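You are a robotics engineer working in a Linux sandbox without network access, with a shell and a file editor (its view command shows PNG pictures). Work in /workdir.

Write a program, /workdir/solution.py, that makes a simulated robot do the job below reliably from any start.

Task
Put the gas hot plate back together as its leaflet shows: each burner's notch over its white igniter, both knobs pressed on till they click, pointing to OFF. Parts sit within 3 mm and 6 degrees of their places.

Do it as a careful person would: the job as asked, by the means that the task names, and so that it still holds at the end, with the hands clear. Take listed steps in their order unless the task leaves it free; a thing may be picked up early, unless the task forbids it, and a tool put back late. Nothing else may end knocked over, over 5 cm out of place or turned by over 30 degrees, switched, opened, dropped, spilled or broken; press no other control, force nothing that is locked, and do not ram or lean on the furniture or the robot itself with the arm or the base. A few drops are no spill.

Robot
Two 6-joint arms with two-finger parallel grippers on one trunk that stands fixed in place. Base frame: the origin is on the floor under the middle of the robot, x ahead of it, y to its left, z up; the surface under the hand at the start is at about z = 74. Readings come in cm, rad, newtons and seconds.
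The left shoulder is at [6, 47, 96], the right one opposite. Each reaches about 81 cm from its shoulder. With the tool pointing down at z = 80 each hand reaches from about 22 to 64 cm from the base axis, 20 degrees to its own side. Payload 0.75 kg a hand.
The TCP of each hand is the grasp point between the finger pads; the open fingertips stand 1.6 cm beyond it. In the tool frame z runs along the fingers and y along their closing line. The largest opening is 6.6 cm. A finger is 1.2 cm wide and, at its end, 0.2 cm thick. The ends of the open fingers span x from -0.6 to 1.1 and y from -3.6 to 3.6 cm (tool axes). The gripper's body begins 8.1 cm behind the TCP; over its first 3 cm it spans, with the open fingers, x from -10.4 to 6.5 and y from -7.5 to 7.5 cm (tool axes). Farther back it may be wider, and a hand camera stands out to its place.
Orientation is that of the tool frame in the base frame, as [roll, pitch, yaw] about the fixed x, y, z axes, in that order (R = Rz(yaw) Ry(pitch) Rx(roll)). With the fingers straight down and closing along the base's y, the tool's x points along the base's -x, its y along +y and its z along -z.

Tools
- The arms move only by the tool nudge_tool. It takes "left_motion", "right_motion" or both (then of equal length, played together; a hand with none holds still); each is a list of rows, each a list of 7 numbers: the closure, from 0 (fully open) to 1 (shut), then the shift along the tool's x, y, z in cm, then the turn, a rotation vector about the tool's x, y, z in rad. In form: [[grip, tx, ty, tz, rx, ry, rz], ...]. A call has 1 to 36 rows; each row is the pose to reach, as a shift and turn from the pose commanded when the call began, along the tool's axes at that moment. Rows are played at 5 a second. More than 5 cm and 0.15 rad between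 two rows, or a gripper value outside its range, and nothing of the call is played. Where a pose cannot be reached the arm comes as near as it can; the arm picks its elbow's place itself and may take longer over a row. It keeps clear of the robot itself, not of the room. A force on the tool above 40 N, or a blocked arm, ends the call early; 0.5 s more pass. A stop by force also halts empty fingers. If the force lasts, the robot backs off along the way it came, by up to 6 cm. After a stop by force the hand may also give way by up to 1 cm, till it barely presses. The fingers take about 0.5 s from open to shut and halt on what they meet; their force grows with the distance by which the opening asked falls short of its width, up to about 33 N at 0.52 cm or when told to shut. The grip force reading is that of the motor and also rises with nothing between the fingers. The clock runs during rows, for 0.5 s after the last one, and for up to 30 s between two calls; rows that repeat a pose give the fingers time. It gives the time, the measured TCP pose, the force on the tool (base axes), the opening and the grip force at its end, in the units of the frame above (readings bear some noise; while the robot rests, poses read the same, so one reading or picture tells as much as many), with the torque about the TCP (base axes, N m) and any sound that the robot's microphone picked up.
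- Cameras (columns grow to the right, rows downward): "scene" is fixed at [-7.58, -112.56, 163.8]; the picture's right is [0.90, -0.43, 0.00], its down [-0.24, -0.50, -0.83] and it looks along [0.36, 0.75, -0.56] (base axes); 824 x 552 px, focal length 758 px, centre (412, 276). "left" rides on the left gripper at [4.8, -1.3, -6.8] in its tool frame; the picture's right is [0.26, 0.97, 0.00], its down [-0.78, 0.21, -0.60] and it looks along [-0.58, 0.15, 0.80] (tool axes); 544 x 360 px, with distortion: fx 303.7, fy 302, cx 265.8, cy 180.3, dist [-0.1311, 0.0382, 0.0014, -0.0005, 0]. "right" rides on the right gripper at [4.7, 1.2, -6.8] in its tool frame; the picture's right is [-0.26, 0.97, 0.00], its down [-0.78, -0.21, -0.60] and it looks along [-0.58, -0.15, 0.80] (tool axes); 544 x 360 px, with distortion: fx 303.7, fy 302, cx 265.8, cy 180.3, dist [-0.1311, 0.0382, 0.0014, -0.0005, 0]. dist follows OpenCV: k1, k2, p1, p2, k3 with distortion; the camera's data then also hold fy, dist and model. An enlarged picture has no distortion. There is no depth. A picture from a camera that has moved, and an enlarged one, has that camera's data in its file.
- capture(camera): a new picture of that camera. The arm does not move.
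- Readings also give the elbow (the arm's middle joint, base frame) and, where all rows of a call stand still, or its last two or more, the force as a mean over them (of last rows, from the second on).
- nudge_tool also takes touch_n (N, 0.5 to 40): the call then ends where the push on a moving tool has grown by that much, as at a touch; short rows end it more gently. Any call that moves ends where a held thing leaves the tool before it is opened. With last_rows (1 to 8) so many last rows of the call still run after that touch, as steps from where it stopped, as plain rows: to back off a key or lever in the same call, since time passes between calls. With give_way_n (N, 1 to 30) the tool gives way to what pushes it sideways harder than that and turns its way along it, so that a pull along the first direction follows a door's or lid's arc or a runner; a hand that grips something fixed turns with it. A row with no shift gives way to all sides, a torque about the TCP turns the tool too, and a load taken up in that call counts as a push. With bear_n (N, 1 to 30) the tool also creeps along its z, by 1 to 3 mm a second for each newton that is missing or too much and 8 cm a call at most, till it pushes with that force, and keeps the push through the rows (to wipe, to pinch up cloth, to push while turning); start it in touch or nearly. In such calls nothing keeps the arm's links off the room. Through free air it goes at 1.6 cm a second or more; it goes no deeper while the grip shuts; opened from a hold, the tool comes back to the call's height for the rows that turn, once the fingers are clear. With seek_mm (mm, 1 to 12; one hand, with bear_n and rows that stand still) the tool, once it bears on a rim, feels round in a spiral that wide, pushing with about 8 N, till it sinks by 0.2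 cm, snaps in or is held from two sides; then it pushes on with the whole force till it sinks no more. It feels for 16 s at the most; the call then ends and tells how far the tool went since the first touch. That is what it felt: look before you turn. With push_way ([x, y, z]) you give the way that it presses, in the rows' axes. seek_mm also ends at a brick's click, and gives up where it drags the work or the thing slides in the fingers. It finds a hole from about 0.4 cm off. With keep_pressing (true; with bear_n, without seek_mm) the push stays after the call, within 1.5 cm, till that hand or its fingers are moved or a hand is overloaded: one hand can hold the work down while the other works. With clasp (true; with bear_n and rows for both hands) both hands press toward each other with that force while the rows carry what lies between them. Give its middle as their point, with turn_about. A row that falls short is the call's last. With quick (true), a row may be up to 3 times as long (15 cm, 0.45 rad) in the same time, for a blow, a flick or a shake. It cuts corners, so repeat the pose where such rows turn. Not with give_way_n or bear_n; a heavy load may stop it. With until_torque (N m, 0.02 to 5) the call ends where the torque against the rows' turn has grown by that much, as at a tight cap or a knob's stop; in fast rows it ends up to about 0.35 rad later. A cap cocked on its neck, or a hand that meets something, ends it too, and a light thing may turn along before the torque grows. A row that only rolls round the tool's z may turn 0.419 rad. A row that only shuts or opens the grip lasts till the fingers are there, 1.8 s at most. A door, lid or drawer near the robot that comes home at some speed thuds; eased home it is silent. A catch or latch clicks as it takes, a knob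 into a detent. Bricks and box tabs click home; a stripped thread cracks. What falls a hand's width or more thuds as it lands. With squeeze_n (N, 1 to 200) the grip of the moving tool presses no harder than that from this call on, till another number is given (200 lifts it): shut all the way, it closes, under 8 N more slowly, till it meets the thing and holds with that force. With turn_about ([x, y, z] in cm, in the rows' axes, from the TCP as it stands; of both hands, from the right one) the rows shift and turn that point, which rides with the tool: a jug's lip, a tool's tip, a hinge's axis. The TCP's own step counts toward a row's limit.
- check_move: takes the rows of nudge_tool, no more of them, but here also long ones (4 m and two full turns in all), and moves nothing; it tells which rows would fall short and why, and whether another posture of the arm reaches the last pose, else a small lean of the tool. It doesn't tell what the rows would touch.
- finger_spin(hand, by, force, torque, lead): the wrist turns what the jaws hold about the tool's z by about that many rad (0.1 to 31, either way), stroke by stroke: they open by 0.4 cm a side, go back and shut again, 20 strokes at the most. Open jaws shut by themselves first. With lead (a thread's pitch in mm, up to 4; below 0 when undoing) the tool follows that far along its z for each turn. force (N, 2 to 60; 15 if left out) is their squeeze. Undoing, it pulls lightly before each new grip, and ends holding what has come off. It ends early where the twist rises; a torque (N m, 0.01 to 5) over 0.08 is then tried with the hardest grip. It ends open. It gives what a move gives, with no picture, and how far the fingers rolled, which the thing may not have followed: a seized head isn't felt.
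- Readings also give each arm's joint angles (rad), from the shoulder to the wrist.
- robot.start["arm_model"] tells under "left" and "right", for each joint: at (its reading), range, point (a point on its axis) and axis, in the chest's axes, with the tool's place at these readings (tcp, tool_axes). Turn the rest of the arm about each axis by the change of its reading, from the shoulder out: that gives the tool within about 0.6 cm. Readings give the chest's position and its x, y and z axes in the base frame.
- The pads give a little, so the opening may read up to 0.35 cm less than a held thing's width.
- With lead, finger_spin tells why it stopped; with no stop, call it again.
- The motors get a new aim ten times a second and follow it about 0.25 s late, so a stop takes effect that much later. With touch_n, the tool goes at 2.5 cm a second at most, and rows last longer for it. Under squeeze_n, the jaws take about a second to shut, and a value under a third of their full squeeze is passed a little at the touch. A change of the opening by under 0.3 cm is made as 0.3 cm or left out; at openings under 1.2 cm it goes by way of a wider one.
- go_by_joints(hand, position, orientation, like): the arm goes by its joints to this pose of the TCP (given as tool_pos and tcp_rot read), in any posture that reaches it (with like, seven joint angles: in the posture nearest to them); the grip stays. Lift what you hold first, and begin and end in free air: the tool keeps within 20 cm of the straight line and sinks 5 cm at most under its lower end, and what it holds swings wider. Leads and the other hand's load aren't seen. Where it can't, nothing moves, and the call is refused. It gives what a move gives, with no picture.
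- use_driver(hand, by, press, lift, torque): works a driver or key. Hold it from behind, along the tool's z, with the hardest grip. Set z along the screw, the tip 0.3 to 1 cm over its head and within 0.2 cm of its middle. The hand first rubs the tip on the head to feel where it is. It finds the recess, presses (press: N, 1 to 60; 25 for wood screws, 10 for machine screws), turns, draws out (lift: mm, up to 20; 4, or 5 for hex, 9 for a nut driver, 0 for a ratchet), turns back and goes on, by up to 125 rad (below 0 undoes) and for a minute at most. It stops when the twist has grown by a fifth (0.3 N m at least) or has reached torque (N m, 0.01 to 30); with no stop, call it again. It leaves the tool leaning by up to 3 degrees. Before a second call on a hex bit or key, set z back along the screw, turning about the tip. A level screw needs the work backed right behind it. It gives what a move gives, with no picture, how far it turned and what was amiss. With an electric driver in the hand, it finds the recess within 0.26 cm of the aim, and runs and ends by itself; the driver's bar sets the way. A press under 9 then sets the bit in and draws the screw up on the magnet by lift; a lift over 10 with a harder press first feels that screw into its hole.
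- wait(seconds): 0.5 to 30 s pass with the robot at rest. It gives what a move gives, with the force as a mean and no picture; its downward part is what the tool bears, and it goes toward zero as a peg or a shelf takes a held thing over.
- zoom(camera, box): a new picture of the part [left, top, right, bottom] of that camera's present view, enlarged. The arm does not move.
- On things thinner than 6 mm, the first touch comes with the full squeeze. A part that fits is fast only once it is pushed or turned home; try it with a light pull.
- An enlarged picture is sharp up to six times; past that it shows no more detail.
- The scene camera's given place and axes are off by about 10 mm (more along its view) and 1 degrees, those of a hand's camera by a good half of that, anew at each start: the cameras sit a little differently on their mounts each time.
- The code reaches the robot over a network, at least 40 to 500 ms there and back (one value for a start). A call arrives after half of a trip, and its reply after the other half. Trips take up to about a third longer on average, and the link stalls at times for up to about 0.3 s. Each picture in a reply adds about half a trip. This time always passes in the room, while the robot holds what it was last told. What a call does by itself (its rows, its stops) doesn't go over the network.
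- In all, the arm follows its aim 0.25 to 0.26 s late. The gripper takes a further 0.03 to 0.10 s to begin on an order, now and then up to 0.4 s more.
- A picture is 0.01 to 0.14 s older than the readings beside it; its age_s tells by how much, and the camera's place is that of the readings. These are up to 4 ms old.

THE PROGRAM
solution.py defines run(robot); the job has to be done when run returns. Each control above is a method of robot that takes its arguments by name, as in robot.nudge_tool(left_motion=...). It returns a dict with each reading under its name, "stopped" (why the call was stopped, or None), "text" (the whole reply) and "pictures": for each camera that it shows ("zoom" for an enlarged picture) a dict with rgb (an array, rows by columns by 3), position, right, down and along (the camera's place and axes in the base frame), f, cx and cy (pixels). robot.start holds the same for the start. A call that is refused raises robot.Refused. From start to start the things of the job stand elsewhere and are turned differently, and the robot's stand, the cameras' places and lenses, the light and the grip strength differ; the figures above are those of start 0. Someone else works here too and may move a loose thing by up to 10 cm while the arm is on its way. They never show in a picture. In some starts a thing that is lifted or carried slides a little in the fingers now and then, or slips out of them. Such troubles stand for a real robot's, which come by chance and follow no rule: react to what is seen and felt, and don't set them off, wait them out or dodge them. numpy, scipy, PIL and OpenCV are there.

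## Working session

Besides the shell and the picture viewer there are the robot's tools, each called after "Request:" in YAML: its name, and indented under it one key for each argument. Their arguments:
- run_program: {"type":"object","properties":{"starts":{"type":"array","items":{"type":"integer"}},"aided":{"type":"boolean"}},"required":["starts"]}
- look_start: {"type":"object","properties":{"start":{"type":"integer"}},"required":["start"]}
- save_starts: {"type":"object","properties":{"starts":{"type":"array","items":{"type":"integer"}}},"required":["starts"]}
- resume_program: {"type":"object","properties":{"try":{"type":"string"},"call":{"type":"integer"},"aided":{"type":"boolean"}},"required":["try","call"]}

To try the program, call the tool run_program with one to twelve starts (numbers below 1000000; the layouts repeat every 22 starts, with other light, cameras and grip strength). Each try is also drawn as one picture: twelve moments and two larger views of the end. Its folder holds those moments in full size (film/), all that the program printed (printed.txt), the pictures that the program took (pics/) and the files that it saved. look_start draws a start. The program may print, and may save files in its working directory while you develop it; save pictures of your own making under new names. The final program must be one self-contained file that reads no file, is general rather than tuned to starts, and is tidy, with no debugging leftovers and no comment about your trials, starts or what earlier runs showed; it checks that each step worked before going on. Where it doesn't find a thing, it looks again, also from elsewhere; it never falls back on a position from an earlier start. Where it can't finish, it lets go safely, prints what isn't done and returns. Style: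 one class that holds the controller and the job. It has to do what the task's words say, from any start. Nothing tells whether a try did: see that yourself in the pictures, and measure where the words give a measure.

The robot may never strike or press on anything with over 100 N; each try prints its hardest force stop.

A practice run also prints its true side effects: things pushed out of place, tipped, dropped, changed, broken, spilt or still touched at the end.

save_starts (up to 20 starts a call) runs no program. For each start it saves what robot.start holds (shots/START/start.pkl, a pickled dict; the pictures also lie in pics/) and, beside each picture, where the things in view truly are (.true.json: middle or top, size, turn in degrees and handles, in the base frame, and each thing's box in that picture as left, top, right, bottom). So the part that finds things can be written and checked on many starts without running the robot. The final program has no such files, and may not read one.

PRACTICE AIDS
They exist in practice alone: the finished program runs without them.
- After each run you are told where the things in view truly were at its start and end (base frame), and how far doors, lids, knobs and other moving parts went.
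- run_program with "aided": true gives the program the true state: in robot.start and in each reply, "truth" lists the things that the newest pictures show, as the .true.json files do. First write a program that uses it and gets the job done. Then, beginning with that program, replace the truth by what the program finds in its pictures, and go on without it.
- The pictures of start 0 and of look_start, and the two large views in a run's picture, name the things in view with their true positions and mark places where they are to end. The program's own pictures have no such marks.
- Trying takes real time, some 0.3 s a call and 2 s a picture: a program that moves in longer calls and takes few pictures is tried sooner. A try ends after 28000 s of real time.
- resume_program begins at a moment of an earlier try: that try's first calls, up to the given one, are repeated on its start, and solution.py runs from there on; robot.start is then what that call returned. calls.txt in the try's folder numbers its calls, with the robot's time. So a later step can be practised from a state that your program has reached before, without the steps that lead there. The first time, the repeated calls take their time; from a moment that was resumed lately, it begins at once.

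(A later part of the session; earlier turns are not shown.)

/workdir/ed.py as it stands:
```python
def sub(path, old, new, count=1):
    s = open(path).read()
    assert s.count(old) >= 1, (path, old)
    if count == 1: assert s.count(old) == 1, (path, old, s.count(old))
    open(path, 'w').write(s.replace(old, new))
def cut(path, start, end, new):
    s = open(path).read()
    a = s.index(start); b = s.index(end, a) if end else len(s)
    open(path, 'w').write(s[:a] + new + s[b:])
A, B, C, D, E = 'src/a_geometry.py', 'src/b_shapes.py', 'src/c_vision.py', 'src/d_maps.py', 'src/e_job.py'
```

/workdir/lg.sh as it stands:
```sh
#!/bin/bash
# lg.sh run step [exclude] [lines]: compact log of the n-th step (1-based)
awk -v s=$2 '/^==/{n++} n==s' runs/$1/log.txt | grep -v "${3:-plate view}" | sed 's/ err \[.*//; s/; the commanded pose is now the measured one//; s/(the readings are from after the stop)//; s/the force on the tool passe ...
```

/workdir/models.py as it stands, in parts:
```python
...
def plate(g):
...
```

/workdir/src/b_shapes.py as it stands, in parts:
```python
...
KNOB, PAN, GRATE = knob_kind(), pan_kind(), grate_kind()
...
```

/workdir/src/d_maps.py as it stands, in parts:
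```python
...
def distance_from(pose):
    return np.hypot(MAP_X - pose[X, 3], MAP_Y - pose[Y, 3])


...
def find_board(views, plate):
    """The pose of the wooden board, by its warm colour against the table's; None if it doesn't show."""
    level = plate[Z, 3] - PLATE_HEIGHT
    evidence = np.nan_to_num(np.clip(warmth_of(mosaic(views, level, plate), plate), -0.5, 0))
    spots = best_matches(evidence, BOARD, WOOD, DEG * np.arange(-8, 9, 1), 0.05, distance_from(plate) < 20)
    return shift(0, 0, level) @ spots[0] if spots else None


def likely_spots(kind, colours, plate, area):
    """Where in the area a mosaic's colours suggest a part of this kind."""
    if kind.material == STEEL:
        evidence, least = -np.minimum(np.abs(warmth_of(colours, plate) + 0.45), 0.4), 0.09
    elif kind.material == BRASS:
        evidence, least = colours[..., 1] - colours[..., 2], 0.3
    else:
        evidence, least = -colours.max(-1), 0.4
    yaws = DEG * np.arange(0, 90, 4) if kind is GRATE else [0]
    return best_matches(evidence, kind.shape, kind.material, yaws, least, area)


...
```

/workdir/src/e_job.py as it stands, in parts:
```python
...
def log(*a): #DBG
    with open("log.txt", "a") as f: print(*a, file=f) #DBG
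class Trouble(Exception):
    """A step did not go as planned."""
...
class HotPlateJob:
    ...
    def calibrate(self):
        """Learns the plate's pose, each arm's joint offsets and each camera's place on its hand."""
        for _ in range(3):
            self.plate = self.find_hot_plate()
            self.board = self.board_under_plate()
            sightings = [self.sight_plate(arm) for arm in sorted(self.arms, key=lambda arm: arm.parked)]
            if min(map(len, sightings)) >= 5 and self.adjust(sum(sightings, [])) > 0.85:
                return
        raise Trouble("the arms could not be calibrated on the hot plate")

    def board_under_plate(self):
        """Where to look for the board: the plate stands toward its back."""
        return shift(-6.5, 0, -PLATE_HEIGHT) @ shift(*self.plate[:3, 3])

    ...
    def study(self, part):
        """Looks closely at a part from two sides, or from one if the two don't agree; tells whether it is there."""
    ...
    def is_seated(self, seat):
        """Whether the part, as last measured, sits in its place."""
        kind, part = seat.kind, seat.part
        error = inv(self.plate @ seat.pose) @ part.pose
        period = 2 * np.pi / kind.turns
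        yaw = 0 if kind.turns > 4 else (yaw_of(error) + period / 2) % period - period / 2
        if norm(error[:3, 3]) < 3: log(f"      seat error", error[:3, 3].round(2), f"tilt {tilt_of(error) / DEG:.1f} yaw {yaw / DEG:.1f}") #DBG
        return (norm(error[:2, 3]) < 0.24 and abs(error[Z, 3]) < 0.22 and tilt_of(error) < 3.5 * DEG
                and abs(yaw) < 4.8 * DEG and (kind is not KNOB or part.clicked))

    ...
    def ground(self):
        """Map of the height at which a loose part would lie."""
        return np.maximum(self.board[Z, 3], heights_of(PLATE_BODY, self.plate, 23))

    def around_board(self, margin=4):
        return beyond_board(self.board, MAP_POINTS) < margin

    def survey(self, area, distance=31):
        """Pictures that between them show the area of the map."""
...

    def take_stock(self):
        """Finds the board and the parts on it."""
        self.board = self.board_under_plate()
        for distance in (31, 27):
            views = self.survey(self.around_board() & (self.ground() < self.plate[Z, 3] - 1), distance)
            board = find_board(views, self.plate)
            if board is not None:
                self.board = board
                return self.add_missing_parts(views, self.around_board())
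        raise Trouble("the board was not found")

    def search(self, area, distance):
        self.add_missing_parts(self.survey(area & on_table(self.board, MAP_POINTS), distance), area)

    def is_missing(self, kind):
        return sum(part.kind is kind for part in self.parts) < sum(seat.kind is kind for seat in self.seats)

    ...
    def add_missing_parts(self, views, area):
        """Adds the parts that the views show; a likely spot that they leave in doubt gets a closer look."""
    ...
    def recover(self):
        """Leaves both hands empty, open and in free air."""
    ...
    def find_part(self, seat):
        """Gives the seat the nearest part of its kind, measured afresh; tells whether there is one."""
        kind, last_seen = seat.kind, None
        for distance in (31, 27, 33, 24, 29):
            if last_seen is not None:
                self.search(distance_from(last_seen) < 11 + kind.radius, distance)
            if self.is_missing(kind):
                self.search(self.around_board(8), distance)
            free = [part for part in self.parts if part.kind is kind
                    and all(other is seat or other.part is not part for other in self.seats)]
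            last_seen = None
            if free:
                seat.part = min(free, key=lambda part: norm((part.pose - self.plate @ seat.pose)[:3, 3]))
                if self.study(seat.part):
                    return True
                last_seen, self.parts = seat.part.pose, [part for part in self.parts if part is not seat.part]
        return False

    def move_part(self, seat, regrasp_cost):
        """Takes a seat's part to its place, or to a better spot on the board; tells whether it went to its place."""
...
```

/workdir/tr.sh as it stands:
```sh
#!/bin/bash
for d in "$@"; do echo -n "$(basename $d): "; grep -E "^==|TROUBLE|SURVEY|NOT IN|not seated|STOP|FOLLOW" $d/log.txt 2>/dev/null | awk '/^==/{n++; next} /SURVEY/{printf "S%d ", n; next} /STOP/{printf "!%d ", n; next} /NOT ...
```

View /workdir/v/a.png

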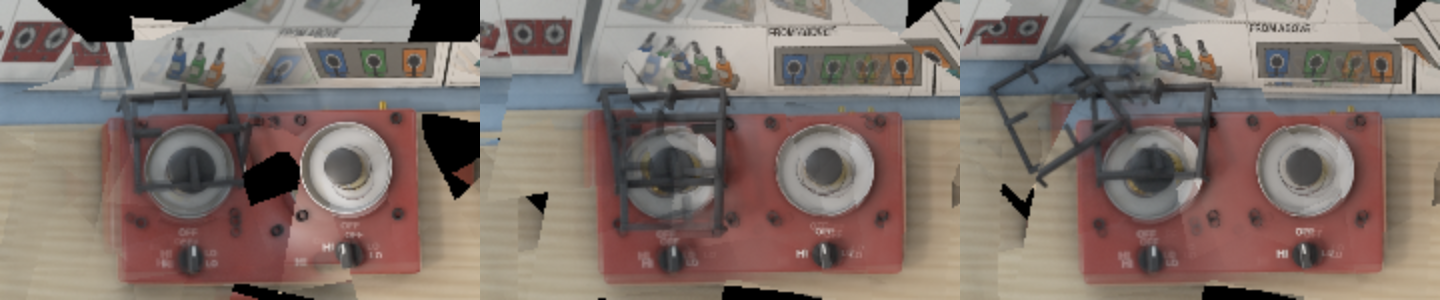

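```bash
cd /workdir; cat > e.py <<'E'
from ed import *
sub(D,'evidence, least = -colours.max(-1), 0.4','evidence, least = -colours.max(-1), 0.2 if kind is GRATE else 0.35')
cut(E,'    def take_stock(self','    def search(self','''    def take_stock(self):
        """Finds the board and the parts on it."""
        self.board, beside_plate = self.board_under_plate(), distance_from(self.plate) > -1
        beside_plate = self.ground() < self.plate[Z, 3] - 1
        for distance in (31, 27):
            views = self.survey(self.around_board() & beside_plate, distance)
            board = find_board(views, self.plate)
            if board is not None:
                self.board = board
                return self.add_missing_parts(views, self.around_board() & beside_plate)
        raise Trouble("the board was not found")

'''.replace("self.board, beside_plate = self.board_under_plate(), distance_from(self.plate) > -1","self.board = self.board_under_plate()"))
sub(E,'''        for distance in (31, 27, 33, 24, 29):
            if last_seen is not None:
                self.search(distance_from(last_seen) < 11 + kind.radius, distance)
            if self.is_missing(kind):
                self.search(self.around_board(8), distance)
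''','''        for attempt, distance in enumerate((31, 27, 33, 24, 29, 35)):
            if last_seen is not None:
                self.search(distance_from(last_seen) < 11 + kind.radius, distance)
            if self.is_missing(kind):
                self.search(self.around_board(8), distance)
''')
sub(E,'''            if free:
                seat.part''','''            if free and (attempt > 2 or not self.is_missing(kind)):
                seat.part''')
E
python e.py; python s2.py runs/044_start16/survey{2,3,4,6}.pkl; python s2.py runs/04[01]*/survey1.pkl | cut -c1-220
```

```text
044_start16/survey2.pkl 10 g.84 d22.2t17 [] 6s
044_start16/survey3.pkl 9  [('grate', [72.0, -20.0, 75.0]), ('grate', [69.0, -20.0, 75.0]), ('grate', [59.0, -7.0, 81.0])] 10s
044_start16/survey4.pkl 9  [('grate', [71.0, -20.0, 75.0]), ('grate', [72.0, -34.0, 75.0]), ('grate', [70.0, -34.0, 75.0]), ('grate', [69.0, -20.0, 75.0]), ('grate', [58.0, 6.0, 81.0]), ('grate', [64.0, -8.0, 81.0]), ('grate', [59.0, -8.0, 81.0]), ('grate', [62.0, -8.0, 81.0])] 21s
044_start16/survey6.pkl 10 g.63 d12.6t9 [] 5s
040_start11/survey1.pkl 10 g.99 d0.9 | lc.95 d0.6 | g.92 d0.6 | sc.91 d0.6 | dp.91 d0.5 | dp.88 d0.9 | sb.79 d0.6 | k.78 d0.7y-16 | lb.71 d0.6t24y-123 | k.70 d0.6y-17 [] 24s
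040_start14/survey1.pkl 9 lc.00 d0.5 | g.99 d0.5 | g.98 d0.5 | dp.98 d0.4 | k.97 d0.4 | k.94 d0.5 | dp.88 d0.6 | lb.84 d0.3 | sb.78 d0.5t33 [('small cap', [40.0, -24.0, 75.0]), ('small cap', [67.0, 2.0, 81.0]), ('small c
040_start20/survey1.pkl 10 g.99 d0.3 | g.98 d0.4 | dp.97 d0.2 | lc.94 d0.2 | dp.91 d0.3 | k.90 d0.4 | sc.87 d0.2 | k.84 d0.2 | lb.76 d0.4 | sb.67 d0.3 [] 26s
040_start23/survey1.pkl 10 dp.00 d0.2 | lc.00 d0.3 | g.99 d0.4 | sc.99 d0.3 | g.97 d0.6 | k.95 d0.3 | dp.94 d0.5 | k.92 d0.3 | sb.82 d0.5 | lb.80 d0.2t7 [] 37s
040_start6/survey1.pkl 9 lc.00 d0.2 | sc.00 d0.6 | g.98 d0.8 | dp.97 d0.6 | g.91 d0.5 | k.89 d0.4 | k.84 d0.5 | dp.83 d0.3 | lb.81 d0.4 [('small burner', [40.0, -24.0, 75.0]), ('small burner', [64.0, 6.0, 81.0]), ('small
040_start9/survey1.pkl 10 dp.00 d0.5 | g.98 d0.6t6 | g.96 d0.6 | sc.93 d0.9 | dp.90 d0.5 | sb.84 d0.4 | lc.80 d0.5 | k.75 d0.4t5 | lb.74 d0.5 | k.73 d0.7 [] 28s
041_start10/survey1.pkl 10 lc.00 d0.6 | k.00 d0.7 | g.00 d1.0 | dp.94 d0.9 | g.94 d1.1 | dp.91 d0.6 | lb.89 d0.7 | sc.88 d0.6 | k.84 d0.8t29y163 | sb.75 d1.0 [] 23s
041_start12/survey1.pkl 10 lc.00 d0.5 | sc.99 d0.4 | dp.99 d0.6 | g.98 d1.1 | g.92 d0.8 | k.91 d1.0 | k.90 d0.4 | sb.84 d0.4 | dp.80 d0.9 | lb.79 d0.7 [] 28s
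041_start15/survey1.pkl 10 g.98 d0.6 | dp.96 d0.4 | lc.96 d0.4 | k.94 d0.3 | g.93 d0.3t6 | dp.91 d0.2 | sc.84 d0.3 | k.81 d0.5 | sb.80 d0.3 | lb.72 d0.4 [] 25s
041_start16/survey1.pkl 10 sc.00 d0.8 | g.98 d0.8 | g.97 d1.2 | dp.96 d0.6 | lc.92 d0.6 | k.92 d0.6 | dp.89 d1.0 | sb.89 d1.0y17 | k.86 d0.6 | lb.66 d0.6 [] 36s
041_start17/survey1.pkl 10 sc.00 d0.7 | g.97 d0.6 | g.97 d0.7 | dp.94 d0.5 | lc.93 d0.7 | dp.92 d0.8 | k.86 d0.7 | sb.75 d0.7 | lb.75 d0.7 | k.68 d0.9t5 [] 18s
041_start19/survey1.pkl 10 dp.00 d0.5 | g.99 d1.0 | lc.97 d0.5 | sc.97 d0.4 | g.96 d0.8t6 | dp.95 d0.7 | k.93 d0.9 | lb.79 d0.7 | k.74 d0.6 | sb.73 d0.3 [] 32s
041_start21/survey1.pkl 10 sc.00 d0.5 | dp.99 d0.5 | g.99 d0.4 | g.98 d0.5 | lc.95 d0.4 | k.93 d0.4 | dp.92 d0.3 | k.91 d0.6 | lb.86 d0.4 | sb.79 d0.6 [] 28s
041_start3/survey1.pkl 10 dp.00 d0.2 | dp.00 d0.2 | lc.00 d0.3 | sc.00 d0.2 | g.98 d0.2 | g.97 d0.2 | k.96 d0.1 | k.89 d0.4 | sb.78 d0.1 | lb.77 d0.2 [] 24s
041_start36/survey1.pkl 10 sc.00 d0.5 | g.99 d0.4 | g.99 d0.6 | lc.94 d0.5 | dp.89 d0.6 | dp.89 d0.4 | k.87 d0.5 | lb.86 d0.5 | k.85 d0.4 | sb.75 d0.5 [] 27s
041_start8/survey1.pkl 10 lc.00 d0.3 | g.99 d0.4 | k.98 d0.2 | k.97 d0.4 | g.96 d0.4t7 | dp.95 d0.5 | dp.94 d0.4 | sc.90 d0.3 | sb.79 d0.4 | lb.72 d0.4t30 [] 33s
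```

```bash
cd /workdir; for k in 12 13; do python mkres.py runs/041_start17 $k; done; grep -n "^==" runs/041_start17/log.txt | tail -7; ./tr.sh runs/041_start17 runs/042_start17
```

```text
resume 041_start17 call 592
resume 041_start17 call 631
418:== small cap -9.5 1812.7
456:== grate 9.5 1945.1
491:== grate -9.5 2062.5
538:== large cap 9.5 2200.3
543:== small cap -9.5 2256.9
584:== grate 9.5 2436.8
618:== grate -9.5 2546.4
041_start17: S0 N1 !1 N1 [1 knob does not go into its place] N2 r5 !11 [11 left arm stopped: stopped in row 8 (left] S11 !16 !16 !16 !16 !16 !16 !16 !16 !16 !16 !16 !16 [16 right arm is blocked] 
042_start17: 
```

```bash
cd /workdir; sed -n '618,700p' runs/041_start17/log.txt | cut -c1-150 | head -40; sed -n '720,726p' runs/041_start17/calls.txt | cut -c1-100; cat runs/042_start17/log.txt | head -20 | cut -c1-160; ls x*.py
```

```text
== grate -9.5 2546.4
      [fit168] grate 0.85 540 n1 [57.41 -0.82 80.99] tilt 0.2 yaw -0.6
      [fit169] grate 0.86 545 n1 [57.41 -0.82 80.99] tilt 0.1 yaw -0.6
      plate 0.81 369 [ 0.038 -0.054  0.009  0.     0.     0.001]
      seat error [-0.08  0.04  0.04] tilt 0.0 yaw 0.1
720 2384.8 s nudge_tool
721 2386.1 s nudge_tool
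722 2387.2 s nudge_tool
723 2388.9 s nudge_tool
724 2389.3 s capture
725 2391.5 s nudge_tool
726 2393.2 s nudge_tool
x.py
x1.py
x2.py
x3.py
x4.py
x_common.py
x_flip.py
xlib.py
xlook.pycat: runs/042_start17/log.txt: No such file or directory
```

```bash
cd /workdir; ./lg.sh 041_start17 16 'plate 0\|settle' | cut -c1-2500; sed -n '543,584p' runs/041_start17/log.txt | cut -c1-140 | tail -32
```

```text
== small cap -9.5 2256.9|[fit148] small cap 0.64 118 n8 [57.56 -0.83 83.12] tilt 0.5 yaw 29.4|[fit149] small cap 0.65 120 n1 [57.57 -0.84 83.1 ] tilt 0.0 yaw 29.4|[fit150] grate 0.85 531 n1 [57.49 -0.8 80.98] tilt 0.1 yaw -0.8|[fit151] grate 0.85 531 n1 [57.49 -0.81 80.98] tilt 0.0 yaw -0.8|plan cost -992.1 right w3.6 lean 43 [52.647 -25.815] [6.2 27.3 5.6 27. ]|[fit152] grate 0.87 233 n1 [57.55 -0.77 80.89] tilt 0.0 yaw -0.7|[fit153] grate 0.87 234 n1 [57.56 -0.74 80.91] tilt 0.1 yaw -0.7|[fit154] grate 0.87 236 n1 [57.56 -0.76 80.87] tilt 0.1 yaw -0.7|[fit155] grate 0.86 232 n1 [57.56 -0.77 80.9 ] tilt 0.0 yaw -0.7|lower 0.38 [0.03 0.03 0.5 ] [-0.2, 0.0, 5.3]|lower -0.0 [0. -0.01 0.23] [1.2, 3.1, 5.5]|lower -0.2 [-0.05 -0.06 -0.12] [3.0, 4.2, 4.1]|at grasp [-0.117 0.061 0.055 -0.005 0.005 -0.003]|width 3.56|[fit156] grate 0.85 196 n1 [57.53 -0.79 80.93] tilt 0.5 yaw -0.4|held width 3.56 [0.172 -0.01 -0.084 0.007 -0.01 0.003]|STOP stopped in row 5 (right hand): 40 N [0.84 0.89 1.02 -0.77 0.81 -1.88] [-5.9, -5.9, -1.2] fly travel|STOP stopped in row 4 (right hand): 40 N [0.84 0.89 1.01 -0.77 0.82 -1.9 ] [2.5, 3.3, -1.7] fly travel|STOP stopped in row 4 (right hand): 40 N [0.84 0.89 1.03 -0.76 0.82 -1.89] [-4.0, -6.1, -2.6] fly travel|STOP stopped in row 4 (right hand): 40 N [0.84 0.89 1.03 -0.77 0.82 -1.89] [-4.7, -6.6, -1.5] fly travel|STOP stopped in row 4 (right hand): 40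 N [0.84 0.89 1.02 -0.76 0.82 -1.89] [-4.7, -6.0, -2.1] fly travel|STOP stopped in row 4 (right hand): 40 N [0.84 0.89 1.02 -0.76 0.82 -1.89] [-1.2, -1.8, -1.5] fly travel|STOP stopped in row 4 (right hand): 40 N [0.84 0.89 1.02 -0.76 0.82 -1.89] [-2.4, -3.8, -1.6] fly travel|STOP stopped in row 3 (right hand): 40 N [0.84 0.88 1.04 -0.78 0.81 -1.87] [-2.4, -4.7, -3.2] fly travel|STOP stopped in row 5 (right hand): 40 N [0.84 0.88 1.04 -0.77 0.81 -1.88] [-2.9, -4.5, -2.6] fly travel|STOP stopped in row 4 (right hand): 40 N [0.84 0.88 1.04 -0.77 0.81 -1.88] [-3.9, -5.1, -1.8] fly travel|STOP stopped in row 4 (right hand): 40 N [0.84 0.88 1.03 -0.77 0.81 -1.88] [-3.7, -4.7, -2.4] fly travel|STOP stopped in row 5 (right hand): 40 N [0.84 0.88 1.03 -0.76 0.82 -1.9 ] [2.1, 2.1, -1.4] fly travel|TROUBLE the right arm is blocked|lower -1.81 [0.13 0.21 0.09] [2.7, 3.3, 2.0]|lower -2.01 [0.16 0.24 0.05] [3.0, 4.7, 2.8]|[fit157] small cap 0.97 174 n1 [57.52 -0.82 82.89] tilt 1.0 yaw 29.4|[fit158] small cap 0.95 173 n1 [57.5 -0.82 82.93] tilt 0.0 yaw 29.4|seat error [0.06 0.03 -0.05] tilt 0.0 yaw 0
      settle 0 miss 0.40 h 0.19 err [ 0.28 -0.12  0.54  0.1  -0.34 -0.11]
      [fit154] grate 0.87 236 n1 [57.56 -0.76 80.87] tilt 0.1 yaw -0.7
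      settle 1 miss 0.22 h -0.21 err [ 0.19 -0.57  0.67 -0.15 -0.37  0.37]
      [fit155] grate 0.86 232 n1 [57.56 -0.77 80.9 ] tilt 0.0 yaw -0.7
      settle 2 miss 0.16 h 0.08 err [ 0.1  -0.08  0.34  0.   -0.26  0.28]
      lower 0.38 [0.03 0.03 0.5 ] [-0.2, 0.0, 5.3]
      lower -0.0 [ 0.   -0.01  0.23] [1.2, 3.1, 5.5]
      lower -0.2 [-0.05 -0.06 -0.12] [3.0, 4.2, 4.1]
   at grasp [-0.117  0.061  0.055 -0.005  0.005 -0.003]
   width 3.56
      [fit156] grate 0.85 196 n1 [57.53 -0.79 80.93] tilt 0.5 yaw -0.4
      held width 3.56 [ 0.172 -0.01  -0.084  0.007 -0.01   0.003]
      STOP stopped in row 5 (right hand): the force on the tool passed its limit at 40 N (the readings are from after the stop); the command
      STOP stopped in row 4 (right hand): the force on the tool passed its limit at 40 N (the readings are from after the stop); the command
      STOP stopped in row 4 (right hand): the force on the tool passed its limit at 40 N (the readings are from after the stop); the command
      STOP stopped in row 4 (right hand): the force on the tool passed its limit at 40 N (the readings are from after the stop); the command
      STOP stopped in row 4 (right hand): the force on the tool passed its limit at 40 N (the readings are from after the stop); the command
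      STOP stopped in row 4 (right hand): the force on the tool passed its limit at 40 N (the readings are from after the stop); the command
      STOP stopped in row 4 (right hand): the force on the tool passed its limit at 40 N (the readings are from after the stop); the command
      STOP stopped in row 3 (right hand): the force on the tool passed its limit at 40 N (the readings are from after the stop); the command
      STOP stopped in row 5 (right hand): the force on the tool passed its limit at 40 N (the readings are from after the stop); the command
      STOP stopped in row 4 (right hand): the force on the tool passed its limit at 40 N (the readings are from after the stop); the command
      STOP stopped in row 4 (right hand): the force on the tool passed its limit at 40 N (the readings are from after the stop); the command
      STOP stopped in row 5 (right hand): the force on the tool passed its limit at 40 N (the readings are from after the stop); the command
   TROUBLE the right arm is blocked
      lower -1.81 [0.13 0.21 0.09] [2.7, 3.3, 2.0]
      lower -2.01 [0.16 0.24 0.05] [3.0, 4.7, 2.8]
      [fit157] small cap 0.97 174 n1 [57.52 -0.82 82.89] tilt 1.0 yaw 29.4
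      [fit158] small cap 0.95 173 n1 [57.5  -0.82 82.93] tilt 0.0 yaw 29.4
      plate 0.62 79 [-0.004 -0.037  0.031  0.    -0.     0.   ]
      seat error [ 0.06  0.03 -0.05] tilt 0.0 yaw 0.0
== grate 9.5 2436.8
```

```bash
cd /workdir; cat > e.py <<'E'
from ed import *
sub(E,'''        """Whether the part, as last measured, sits in its place."""
        kind, part = seat.kind, seat.part
''','''        """Whether the part, as last measured, sits in its place; under the next part it is measured less well."""
        kind, part, slack = seat.kind, seat.part, 1.5 if seat.cover and seat.cover.done else 1
''')
sub(E,'(norm(error[:2, 3]) < 0.24 and abs(error[Z, 3]) < 0.22 and tilt_of','(norm(error[:2, 3]) < 0.24 * slack and abs(error[Z, 3]) < 0.22 * slack and tilt_of')
E
python e.py; cat > x.py <<'E'
    seat = job.seats[9]; job.study(seat.part)
    try: job.move_part(seat, -1000)
    except Trouble as t: log("TROUBLE", t); job.recover()
    seat.done = False
E
python mkres.py runs/041_start17 15 x.py
```

```text
resume 041_start17 call 688
```

Request:
resume_program:
  try: "041_start17"
  call: 688

```text
start 17: the program ran to its end; ended at 2858 s after 182 calls; force stops 1, the hardest at 40 N; side effects: none; picture: runs/045_start17/film.png
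truly, at the start (base frame, cm): gas hot plate middle [56.2, 8.6, 79.1], turned -91.0 degrees; drip pan middle [40.1, 46.8, 75.9], turned 64.0 degrees; large burner middle [35.5, 28.6, 76.2], turned -108.0 degrees; large burner cap middle [40.0, 20.5, 75.8], turned -173.0 degrees; burner grate middle [59.3, 49.2, 76.7], turned 135.0 degrees; drip pan middle [42.5, -24.4, 75.9], turned -174.0 degrees; small burner middle [33.4, -10.1, 76.2], turned 150.0 degrees; small burner cap middle [37.8, -2.6, 75.8], turned -91.0 degrees; burner grate middle [58.0, -22.4, 77.3], turned -91.0 degrees; burner knob middle [31.2, 13.4, 76.0], turned 47.0 degrees; burner knob middle [32.7, 4.5, 76.5], turned 131.0 degrees; hot plate board middle [49.9, 8.7, 74.6], turned -91.0 degrees
truly, at the end (base frame, cm): gas hot plate middle [56.3, 8.6, 79.1], turned -91.0 degrees; drip pan middle [58.5, 18.0, 81.5], turned 164.0 degrees; large burner middle [58.5, 18.0, 82.4], turned -90.0 degrees; large burner cap middle [58.5, 17.9, 83.4], turned 137.0 degrees; burner grate middle [58.4, 17.9, 82.9], turned 89.0 degrees; drip pan middle [58.1, -1.0, 81.5], turned 98.0 degrees; burner grate middle [58.1, -1.0, 82.9], turned -91.0 degrees; burner knob middle [47.3, 18.2, 82.4], turned -90.0 degrees; burner knob middle [47.1, -0.8, 82.4], turned -91.0 degrees
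The hot plate is together.
```

```bash
cd /workdir; grep -E "heave|STOP|TROUBLE|plan cost|^==|held" runs/045_start17/log.txt | cut -c1-130 | head -70
```

```text
   plan cost -980.2 right w3.6 lean 40 [ 50.735 -20.78 ] [18.1 27.3 17.6 27. ]
      heave True 3.7 0.19 left 2.0 [0.9  0.96] [2.2, 3.6, -9.5]
      heave True 3.7 0.20 left 1.8 [0.9  0.96] [3.1, 2.9, -9.4]
      heave True 3.7 0.14 left 1.7 [0.9  0.95] [6.9, 7.5, -8.1]
      heave True 3.7 0.22 left 1.5 [0.89 0.95] [9.1, 10.8, -9.8]
      heave True 3.7 0.23 left 1.2 [0.89 0.96] [13.5, 16.0, -9.3]
      heave True 3.7 0.23 left 1.0 [0.89 0.96] [3.5, 3.5, -9.9]
      heave True 3.7 0.33 left 0.7 [0.88 0.96] [8.3, 10.0, -9.1]
      heave True 3.7 0.21 left 0.5 [0.88 0.96] [3.6, 4.4, -10.3]
      heave True 3.7 0.18 left 0.3 [0.87 0.96] [9.3, 10.7, -8.5]
      heave True 3.7 0.21 left 0.1 [0.87 0.96] [11.5, 13.5, -7.7]
      held width 3.59 [ 0.091 -0.016  0.046 -0.004 -0.015 -0.01 ]
      heave True 3.7 0.21 left 2.1 [0.87 0.95] [2.1, 1.9, -9.9]
      heave True 3.7 0.24 left 1.9 [0.86 0.95] [7.0, 8.4, -9.0]
      heave True 3.7 0.13 left 1.8 [0.86 0.95] [14.6, 17.0, -7.8]
      heave True 3.7 0.28 left 1.5 [0.86 0.95] [9.0, 9.2, -9.3]
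      heave True 3.7 0.21 left 1.3 [0.85 0.95] [11.0, 12.8, -7.7]
      heave True 3.7 0.16 left 1.1 [0.85 0.95] [9.6, 10.7, -8.8]
      heave True 3.7 0.20 left 0.9 [0.85 0.94] [3.4, 2.4, -10.0]
      heave True 3.7 0.24 left 0.7 [0.84 0.94] [3.9, 4.2, -8.7]
      heave True 3.7 0.14 left 0.5 [0.84 0.95] [15.3, 18.4, -6.0]
      heave True 3.7 0.26 left 0.3 [0.83 0.95] [9.7, 12.2, -7.9]
      heave True 3.7 0.32 left 4.3 [0.83 0.63] [-2.3, -1.2, -9.5]
      heave True 3.7 0.18 left 4.1 [0.83 0.65] [27.6, 14.6, 0.0]
      heave True 3.7 0.25 left 3.8 [0.82 0.65] [6.6, 3.8, -8.7]
      heave False 3.7 1.43 left 2.4 [0.8  0.65] [8.0, 4.3, -8.2]
      heave False 3.7 1.26 left 1.1 [0.78 0.65] [9.6, 6.3, -7.8]
      heave False 3.7 1.63 left -0.5 [0.75 0.66] [30.8, 15.7, 3.4]
      heave False 3.7 1.43 left 3.8 [0.74 0.86] [8.5, 2.9, -9.5]
      heave False 3.7 1.25 left 2.6 [0.72 0.86] [20.3, 8.4, -5.0]
      heave False 3.7 1.65 left 0.9 [0.69 0.86] [10.3, 4.0, -8.5]
      heave False 3.7 1.33 left -0.4 [0.66 0.86] [5.1, 1.3, -11.9]
      heave False 3.7 1.80 left 0.6 [0.64 1.06] [1.2, 0.0, -13.2]
      heave False 3.7 1.32 left -0.7 [0.62 1.05] [5.0, 2.1, -11.6]
== knob 9.5 2581.8
== knob -9.5 2581.8
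== drip pan 9.5 2581.8
== drip pan -9.5 2581.8
== large burner 9.5 2581.8
== small burner -9.5 2581.8
== drip pan 9.5 2581.8
== drip pan -9.5 2581.8
== large burner 9.5 2581.8
== small burner -9.5 2581.8
== large cap 9.5 2581.8
== small cap -9.5 2581.8
== grate 9.5 2581.8
== grate -9.5 2581.8
== large cap 9.5 2581.8
== small cap -9.5 2581.8
== grate 9.5 2619.2
== grate -9.5 2678.6
   plan cost 4.8 right w3.6 lean 40 None [ inf  inf  4.8 26.6]
      held width 3.56 [-0.031 -0.019 -0.156 -0.005 -0.001  0.001]
      heave False 3.7 1.66 left 9.2 [0.69 1.42] [1.5, 0.5, -13.8]
      heave False 3.7 1.41 left 7.8 [0.67 1.41] [4.9, 1.0, -13.2]
      heave False 3.7 1.46 left 6.3 [0.64 1.41] [3.2, 0.8, -12.9]
      heave False 3.7 1.66 left 4.6 [0.61 1.41] [12.4, 3.7, -10.3]
      heave False 3.7 1.53 left 3.1 [0.59 1.41] [15.9, 3.6, -9.1]
      heave False 3.7 1.53 left 1.6 [0.56 1.41] [5.5, 3.2, -10.3]
      heave False 3.7 1.84 left -0.3 [0.53 1.41] [15.3, 4.8, -9.3]
      heave False 3.7 1.49 left -0.9 [0.5  1.36] [3.3, 1.9, -11.9]
      held width 3.56 [-0.044 -0.019 -0.161 -0.002 -0.001  0.002]
      held width 3.56 [-0.051 -0.018 -0.151 -0.001 -0.003  0.002]
```

```bash
cd /workdir; cat src/*.py > solution.py; rm -rf src_046; cp -r src src_046; python -c "import solution"
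```

```text
(no output)
```

Request:
run_program:
  starts: [45,58,57,50,64,51,60,63,53,46]

```text
start 45: the program ran to its end; ended at 2779 s after 867 calls; force stops 0; side effects: none; picture: runs/046_start45/film.png
truly, at the start (base frame, cm): gas hot plate middle [62.1, -10.8, 79.1], turned -91.0 degrees; drip pan middle [46.9, 24.7, 75.9], turned -75.0 degrees; large burner middle [38.0, 7.7, 76.0], turned -115.0 degrees; large burner cap middle [44.0, -0.5, 75.8], turned -91.0 degrees; burner grate middle [64.2, 26.1, 77.3], turned -104.0 degrees; drip pan middle [41.6, -47.0, 75.9], turned 148.0 degrees; small burner middle [56.8, -35.3, 76.2], turned -175.0 degrees; small burner cap middle [43.6, -21.9, 75.8], turned -91.0 degrees; burner grate middle [62.8, -46.6, 77.3], turned 1.0 degrees; burner knob middle [47.1, -8.9, 76.5], turned 100.0 degrees; burner knob middle [40.0, -12.5, 76.5], turned -88.0 degrees; hot plate board middle [55.8, -10.7, 74.6], turned -91.0 degrees
truly, at the end (base frame, cm): gas hot plate middle [62.1, -10.8, 79.1], turned -91.0 degrees; drip pan middle [64.4, -1.4, 81.5], turned -24.0 degrees; large burner middle [64.4, -1.4, 82.4], turned -92.0 degrees; large burner cap middle [64.4, -1.5, 83.4], turned -64.0 degrees; burner grate middle [64.3, -1.4, 82.9], turned 179.0 degrees; drip pan middle [63.8, -20.3, 81.5], turned -25.0 degrees; small burner middle [64.0, -20.3, 82.4], turned -92.0 degrees; small burner cap middle [64.0, -20.4, 83.4], turned -32.0 degrees; burner grate middle [63.9, -20.4, 82.9], turned 89.0 degrees; burner knob middle [52.8, -20.1, 82.4], turned -91.0 degrees; burner knob middle [53.2, -1.1, 82.4], turned -91.0 degrees
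The hot plate is together.

start 58: the program ran to its end; ended at 1827 s after 692 calls; force stops 0; side effects: none; picture: runs/046_start58/film.png
truly, at the start (base frame, cm): gas hot plate middle [57.6, -13.9, 79.1], turned -91.0 degrees; drip pan middle [38.6, 25.5, 75.9], turned 95.0 degrees; large burner middle [35.0, 6.9, 76.2], turned -71.0 degrees; large burner cap middle [39.5, -3.6, 75.8], turned -91.0 degrees; burner grate middle [60.2, 22.7, 77.3], turned -12.0 degrees; drip pan middle [40.5, -53.7, 75.9], turned -148.0 degrees; small burner middle [36.6, -37.2, 76.2], turned -145.0 degrees; small burner cap middle [40.7, -23.4, 75.8], turned 147.0 degrees; burner grate middle [59.8, -48.6, 77.3], turned 55.0 degrees; burner knob middle [35.6, -12.0, 76.5], turned -138.0 degrees; burner knob middle [44.3, -41.9, 76.5], turned 74.0 degrees; hot plate board middle [51.3, -13.8, 74.6], turned -91.0 degrees
truly, at the end (base frame, cm): gas hot plate middle [57.6, -13.9, 79.1], turned -91.0 degrees; drip pan middle [59.7, -4.4, 81.5], turned -179.0 degrees; large burner middle [59.8, -4.4, 82.4], turned -91.0 degrees; large burner cap middle [59.8, -4.4, 83.4], turned -61.0 degrees; burner grate middle [59.8, -4.5, 82.9], turned -1.0 degrees; drip pan middle [59.4, -23.4, 81.5], turned 114.0 degrees; small burner middle [59.5, -23.4, 82.4], turned -91.0 degrees; small burner cap middle [59.4, -23.5, 83.4], turned 175.0 degrees; burner grate middle [59.4, -23.4, 82.9], turned 89.0 degrees; burner knob middle [48.7, -4.3, 82.4], turned -91.0 degrees; burner knob middle [48.4, -23.3, 82.4], turned -91.0 degrees
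The hot plate is together.

start 57: the program ran to its end; ended at 2020 s after 784 calls; force stops 0; side effects: none; picture: runs/046_start57/film.png
truly, at the start (base frame, cm): gas hot plate middle [58.1, -12.2, 79.1], turned -88.0 degrees; drip pan middle [41.6, 22.6, 75.9], turned 168.0 degrees; large burner middle [39.2, 6.2, 76.2], turned -128.0 degrees; large burner cap middle [35.9, -3.7, 75.8], turned 161.0 degrees; burner grate middle [60.1, 26.8, 76.7], turned 162.0 degrees; drip pan middle [39.0, -50.5, 75.9], turned -125.0 degrees; small burner middle [36.6, -31.2, 76.2], turned -95.0 degrees; small burner cap middle [39.9, -18.1, 75.8], turned 125.0 degrees; burner grate middle [61.3, -48.0, 77.3], turned -72.0 degrees; burner knob middle [33.0, -18.8, 75.9], turned 25.0 degrees; burner knob middle [43.1, -30.3, 76.5], turned 7.0 degrees; hot plate board middle [51.8, -12.4, 74.6], turned -88.0 degrees
truly, at the end (base frame, cm): gas hot plate middle [58.1, -12.2, 79.1], turned -88.0 degrees; drip pan middle [59.7, -2.6, 81.5], turned 54.0 degrees; large burner middle [59.8, -2.6, 82.4], turned -85.0 degrees; large burner cap middle [59.7, -2.7, 83.4], turned 117.0 degrees; burner grate middle [59.7, -2.6, 82.9], turned 92.0 degrees; drip pan middle [60.4, -21.5, 81.5], turned 123.0 degrees; small burner middle [60.4, -21.6, 82.4], turned -88.0 degrees; small burner cap middle [60.4, -21.6, 83.4], turned -23.0 degrees; burner grate middle [60.4, -21.6, 82.9], turned 2.0 degrees; burner knob middle [48.7, -3.0, 82.4], turned -88.0 degrees; burner knob middle [49.3, -22.0, 82.4], turned -89.0 degrees
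The hot plate is together.

start 50: the program ran to its end; ended at 2350 s after 763 calls; force stops 0; side effects: none; picture: runs/046_start50/film.png
truly, at the start (base frame, cm): gas hot plate middle [63.0, -3.9, 79.1], turned -91.0 degrees; drip pan middle [46.6, 36.9, 75.9], turned -132.0 degrees; large burner middle [51.6, 20.6, 76.2], turned -93.0 degrees; large burner cap middle [42.4, 17.8, 75.8], turned -63.0 degrees; burner grate middle [68.1, 30.2, 77.3], turned 86.0 degrees; drip pan middle [45.4, -34.9, 75.9], turned 179.0 degrees; small burner middle [39.2, -23.9, 76.2], turned 126.0 degrees; small burner cap middle [44.5, -15.1, 75.8], turned -91.0 degrees; burner grate middle [65.9, -37.3, 77.3], turned 74.0 degrees; burner knob middle [37.8, 0.2, 76.0], turned 77.0 degrees; burner knob middle [39.4, -9.1, 76.5], turned 142.0 degrees; hot plate board middle [56.7, -3.8, 74.6], turned -91.0 degrees
truly, at the end (base frame, cm): gas hot plate middle [63.0, -3.9, 79.1], turned -91.0 degrees; drip pan middle [65.0, 5.6, 81.5], turned -43.0 degrees; large burner middle [65.0, 5.6, 82.4], turned -92.0 degrees; large burner cap middle [65.0, 5.6, 83.4], turned 9.0 degrees; burner grate middle [65.0, 5.6, 82.9], turned 89.0 degrees; drip pan middle [64.8, -13.4, 81.5], turned 74.0 degrees; small burner middle [64.9, -13.4, 82.4], turned -90.0 degrees; small burner cap middle [64.8, -13.4, 83.4], turned -30.0 degrees; burner grate middle [64.9, -13.5, 82.9], turned 89.0 degrees; burner knob middle [54.0, 5.7, 82.4], turned -90.0 degrees; burner knob middle [53.8, -13.3, 82.4], turned -91.0 degrees
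The hot plate is together.

start 64: the program ran to its end; ended at 1983 s after 698 calls; force stops 0; side effects: none; picture: runs/046_start64/film.png
truly, at the start (base frame, cm): gas hot plate middle [56.9, -11.1, 79.1], turned -90.0 degrees; drip pan middle [44.2, 20.6, 75.9], turned -176.0 degrees; large burner middle [38.5, 7.8, 76.2], turned -130.0 degrees; large burner cap middle [38.6, -1.2, 75.8], turned -90.0 degrees; burner grate middle [58.9, 20.0, 77.3], turned -90.0 degrees; drip pan middle [38.5, -46.5, 75.9], turned -108.0 degrees; small burner middle [32.6, -29.2, 75.9], turned 176.0 degrees; small burner cap middle [40.1, -18.5, 75.8], turned 22.0 degrees; burner grate middle [59.3, -51.6, 77.3], turned -28.0 degrees; burner knob middle [34.7, -8.0, 76.5], turned 169.0 degrees; burner knob middle [54.8, -34.0, 76.5], turned -52.0 degrees; hot plate board middle [50.6, -11.1, 74.6], turned -90.0 degrees
truly, at the end (base frame, cm): gas hot plate middle [57.0, -11.0, 79.1], turned -90.0 degrees; drip pan middle [58.8, -1.5, 81.5], turned 82.0 degrees; large burner middle [58.9, -1.6, 82.4], turned -90.0 degrees; large burner cap middle [58.9, -1.6, 83.4], turned -60.0 degrees; burner grate middle [58.8, -1.6, 82.9], turned -90.0 degrees; drip pan middle [59.0, -20.4, 81.5], turned 139.0 degrees; small burner middle [59.0, -20.5, 82.4], turned -89.0 degrees; small burner cap middle [58.9, -20.5, 83.4], turned 53.0 degrees; burner grate middle [59.0, -20.4, 82.9], turned 90.0 degrees; burner knob middle [47.8, -1.6, 82.4], turned -89.0 degrees; burner knob middle [47.9, -20.6, 82.4], turned -89.0 degrees
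The hot plate is together.

start 51: the program ran to its end; ended at 2814 s after 959 calls; force stops 0; side effects: none; picture: runs/046_start51/film.png
truly, at the start (base frame, cm): gas hot plate middle [52.9, -2.0, 79.1], turned 88.0 degrees; drip pan middle [36.0, 36.4, 75.9], turned 100.0 degrees; large burner middle [33.9, 20.1, 76.2], turned -130.0 degrees; large burner cap middle [33.8, 11.1, 75.8], turned -90.0 degrees; burner grate middle [52.3, 40.5, 76.7], turned -173.0 degrees; drip pan middle [40.0, -31.1, 75.9], turned -110.0 degrees; small burner middle [33.7, -17.9, 76.2], turned -50.0 degrees; small burner cap middle [33.7, -10.3, 75.8], turned -90.0 degrees; burner grate middle [57.3, -34.5, 77.3], turned 80.0 degrees; burner knob middle [27.0, 9.6, 76.0], turned 25.0 degrees; burner knob middle [31.3, -4.5, 76.5], turned 23.0 degrees; hot plate board middle [45.8, 1.0, 74.6], turned -90.0 degrees
truly, at the end (base frame, cm): gas hot plate middle [52.9, -2.0, 79.1], turned 88.0 degrees; drip pan middle [51.1, 7.6, 81.5], turned -63.0 degrees; large burner middle [50.5, -11.4, 82.4], turned 88.0 degrees; large burner cap middle [50.6, -11.3, 83.4], turned -93.0 degrees; burner grate middle [51.2, 7.5, 82.9], turned -92.0 degrees; drip pan middle [50.6, -11.5, 81.5], turned -35.0 degrees; small burner middle [51.2, 7.6, 82.4], turned 88.0 degrees; small burner cap middle [51.2, 7.6, 83.4], turned -62.0 degrees; burner grate middle [50.5, -11.4, 82.9], turned 178.0 degrees; burner knob middle [62.3, 7.2, 82.4], turned 88.0 degrees; burner knob middle [61.7, -11.8, 82.4], turned 88.0 degrees
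Trying again: the knob is no longer where it lay.
Trying again: the right arm stopped: stopped in row 4 (right hand): the held thing left the tool; the commanded pose is now the measured one.
The hot plate is together.

start 60: the program ran to its end; ended at 2431 s after 795 calls; force stops 0; side effects: none; picture: runs/046_start60/film.png
truly, at the start (base frame, cm): gas hot plate middle [56.5, -4.4, 79.1], turned -89.0 degrees; drip pan middle [37.6, 31.8, 75.9], turned 8.0 degrees; large burner middle [38.0, 14.4, 76.2], turned -129.0 degrees; large burner cap middle [38.1, 5.4, 75.8], turned -89.0 degrees; burner grate middle [61.2, 27.8, 77.3], turned 98.0 degrees; drip pan middle [35.9, -43.8, 75.9], turned -64.0 degrees; small burner middle [55.8, -29.8, 76.2], turned 30.0 degrees; small burner cap middle [38.1, -23.4, 75.8], turned -17.0 degrees; burner grate middle [61.3, -43.5, 76.7], turned -5.0 degrees; burner knob middle [36.8, -1.8, 76.5], turned 31.0 degrees; burner knob middle [36.2, -15.6, 76.5], turned 20.0 degrees; hot plate board middle [50.2, -4.5, 74.6], turned -89.0 degrees
truly, at the end (base frame, cm): gas hot plate middle [56.5, -4.4, 79.1], turned -89.0 degrees; drip pan middle [58.4, 5.1, 81.5], turned 175.0 degrees; large burner middle [58.4, 5.0, 82.4], turned -87.0 degrees; large burner cap middle [58.4, 5.1, 83.4], turned -134.0 degrees; burner grate middle [58.3, 5.0, 82.9], turned 91.0 degrees; drip pan middle [58.5, -13.9, 81.5], turned 162.0 degrees; small burner middle [58.6, -13.9, 82.4], turned -89.0 degrees; small burner cap middle [58.6, -13.9, 83.4], turned -166.0 degrees; burner grate middle [58.6, -14.0, 82.9], turned 0.0 degrees; burner knob middle [47.3, 5.0, 82.4], turned -89.0 degrees; burner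 knob middle [47.5, -14.0, 82.4], turned -89.0 degrees
The hot plate is together.

start 63: the program ran to its end; ended at 2242 s after 815 calls; force stops 0; side effects: none; picture: runs/046_start63/film.png
truly, at the start (base frame, cm): gas hot plate middle [51.8, 8.0, 79.1], turned -90.0 degrees; drip pan middle [31.6, 41.4, 75.9], turned -8.0 degrees; large burner middle [34.9, 28.2, 76.2], turned -121.0 degrees; large burner cap middle [34.5, 13.7, 75.8], turned 96.0 degrees; burner grate middle [51.0, 43.9, 77.3], turned 92.0 degrees; drip pan middle [36.9, -29.2, 75.9], turned -64.0 degrees; small burner middle [28.5, -11.1, 76.2], turned 77.0 degrees; small burner cap middle [34.1, 0.6, 75.8], turned 33.0 degrees; burner grate middle [56.3, -31.6, 76.7], turned -76.0 degrees; burner knob middle [26.7, 0.5, 76.0], turned -166.0 degrees; burner knob middle [52.0, 31.1, 76.5], turned -153.0 degrees; hot plate board middle [45.5, 8.0, 74.6], turned -90.0 degrees
truly, at the end (base frame, cm): gas hot plate middle [51.8, 8.0, 79.1], turned -90.0 degrees; drip pan middle [53.7, 17.5, 81.5], turned 140.0 degrees; large burner middle [53.8, 17.5, 82.4], turned -91.0 degrees; large burner cap middle [53.7, 17.5, 83.4], turned 81.0 degrees; burner grate middle [53.8, 17.5, 82.9], turned -180.0 degrees; drip pan middle [53.8, -1.5, 81.5], turned 117.0 degrees; small burner middle [53.8, -1.5, 82.4], turned -90.0 degrees; small burner cap middle [53.7, -1.5, 83.4], turned 20.0 degrees; burner grate middle [53.9, -1.4, 82.9], turned 0.0 degrees; burner knob middle [42.7, -1.5, 82.4], turned -90.0 degrees; burner knob middle [42.7, 17.5, 82.4], turned -90.0 degrees
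Trying again: the drip pan is no longer where it lay.
Trying again: the large burner does not go into its place.
The hot plate is together.

start 53: the program ran to its end; ended at 1992 s after 701 calls; force stops 0; side effects: none; picture: runs/046_start53/film.png
truly, at the start (base frame, cm): gas hot plate middle [52.0, -4.8, 79.1], turned -90.0 degrees; drip pan middle [33.1, 35.6, 75.9], turned -146.0 degrees; large burner middle [59.3, 20.5, 76.2], turned -19.0 degrees; large burner cap middle [28.7, 5.7, 75.8], turned -10.0 degrees; burner grate middle [54.3, 35.2, 76.7], turned -11.0 degrees; drip pan middle [37.6, -41.9, 75.9], turned -109.0 degrees; small burner middle [34.2, -4.8, 76.2], turned 24.0 degrees; small burner cap middle [27.5, -26.3, 75.5], turned -106.0 degrees; burner grate middle [54.1, -35.9, 77.3], turned -90.0 degrees; burner knob middle [26.9, -4.8, 76.0], turned 179.0 degrees; burner knob middle [26.8, 17.2, 76.0], turned -112.0 degrees; hot plate board middle [45.7, -4.8, 74.6], turned -90.0 degrees
truly, at the end (base frame, cm): gas hot plate middle [52.0, -4.9, 79.1], turned -90.0 degrees; drip pan middle [35.6, 23.0, 75.9], turned -151.0 degrees; large burner middle [59.3, 20.5, 76.2], turned -19.0 degrees; large burner cap middle [28.7, 5.7, 75.8], turned -10.0 degrees; burner grate middle [54.3, 35.2, 76.7], turned -11.0 degrees; drip pan middle [37.6, -41.9, 75.9], turned -109.0 degrees; small burner middle [34.3, -4.8, 76.2], turned 24.0 degrees; small burner cap middle [26.6, -26.3, 74.9], turned -111.0 degrees; burner grate middle [54.1, -35.9, 77.3], turned -90.0 degrees; burner knob middle [42.9, 4.7, 82.4], turned -90.0 degrees; burner knob middle [42.9, -14.3, 82.4], turned -90.0 degrees
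Trying again: the drip pan is no longer where it lay.
Trying again: the drip pan has slipped.
Trying again: the drip pan has slipped.
Trying again: the drip pan has slipped.
Trying again: the drip pan has slipped.
Trying again: the drip pan has slipped.
Trying again: the drip pan has slipped.
Trying again: the drip pan has slipped.
Trying again: the drip pan has slipped.
Not done: drip pan, drip pan, large burner, small burner, large cap, small cap, grate, grate

start 46: the program ran to its end; ended at 2313 s after 838 calls; force stops 1, the hardest at 40 N; side effects: none; picture: runs/046_start46/film.png
truly, at the start (base frame, cm): gas hot plate middle [52.9, 3.4, 79.1], turned -90.0 degrees; drip pan middle [35.6, 37.2, 75.9], turned 14.0 degrees; large burner middle [34.7, 22.5, 76.2], turned -130.0 degrees; large burner cap middle [33.8, 9.3, 75.8], turned -60.0 degrees; burner grate middle [55.8, 44.4, 76.7], turned -50.0 degrees; drip pan middle [34.5, -30.9, 75.9], turned 2.0 degrees; small burner middle [34.6, -15.5, 76.2], turned -50.0 degrees; small burner cap middle [34.6, -7.9, 75.8], turned -90.0 degrees; burner grate middle [53.0, -37.7, 76.7], turned 168.0 degrees; burner knob middle [27.8, -7.7, 76.0], turned 21.0 degrees; burner knob middle [29.5, -1.2, 76.5], turned -20.0 degrees; hot plate board middle [46.6, 3.5, 74.6], turned -90.0 degrees
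truly, at the end (base frame, cm): gas hot plate middle [53.0, 3.4, 79.1], turned -90.0 degrees; drip pan middle [54.9, 12.9, 81.5], turned -146.0 degrees; large burner middle [55.0, 12.9, 82.4], turned -91.0 degrees; large burner cap middle [55.0, 12.9, 83.4], turned -120.0 degrees; burner grate middle [55.0, 12.8, 82.9], turned 180.0 degrees; drip pan middle [54.9, -6.1, 81.5], turned 168.0 degrees; small burner middle [54.9, -6.0, 82.4], turned -91.0 degrees; small burner cap middle [54.9, -6.0, 83.4], turned -30.0 degrees; burner grate middle [54.9, -6.0, 82.9], turned 90.0 degrees; burner knob middle [43.8, -6.0, 82.4], turned -90.0 degrees; burner knob middle [43.9, 13.0, 82.4], turned -90.0 degrees
The hot plate is together.
```

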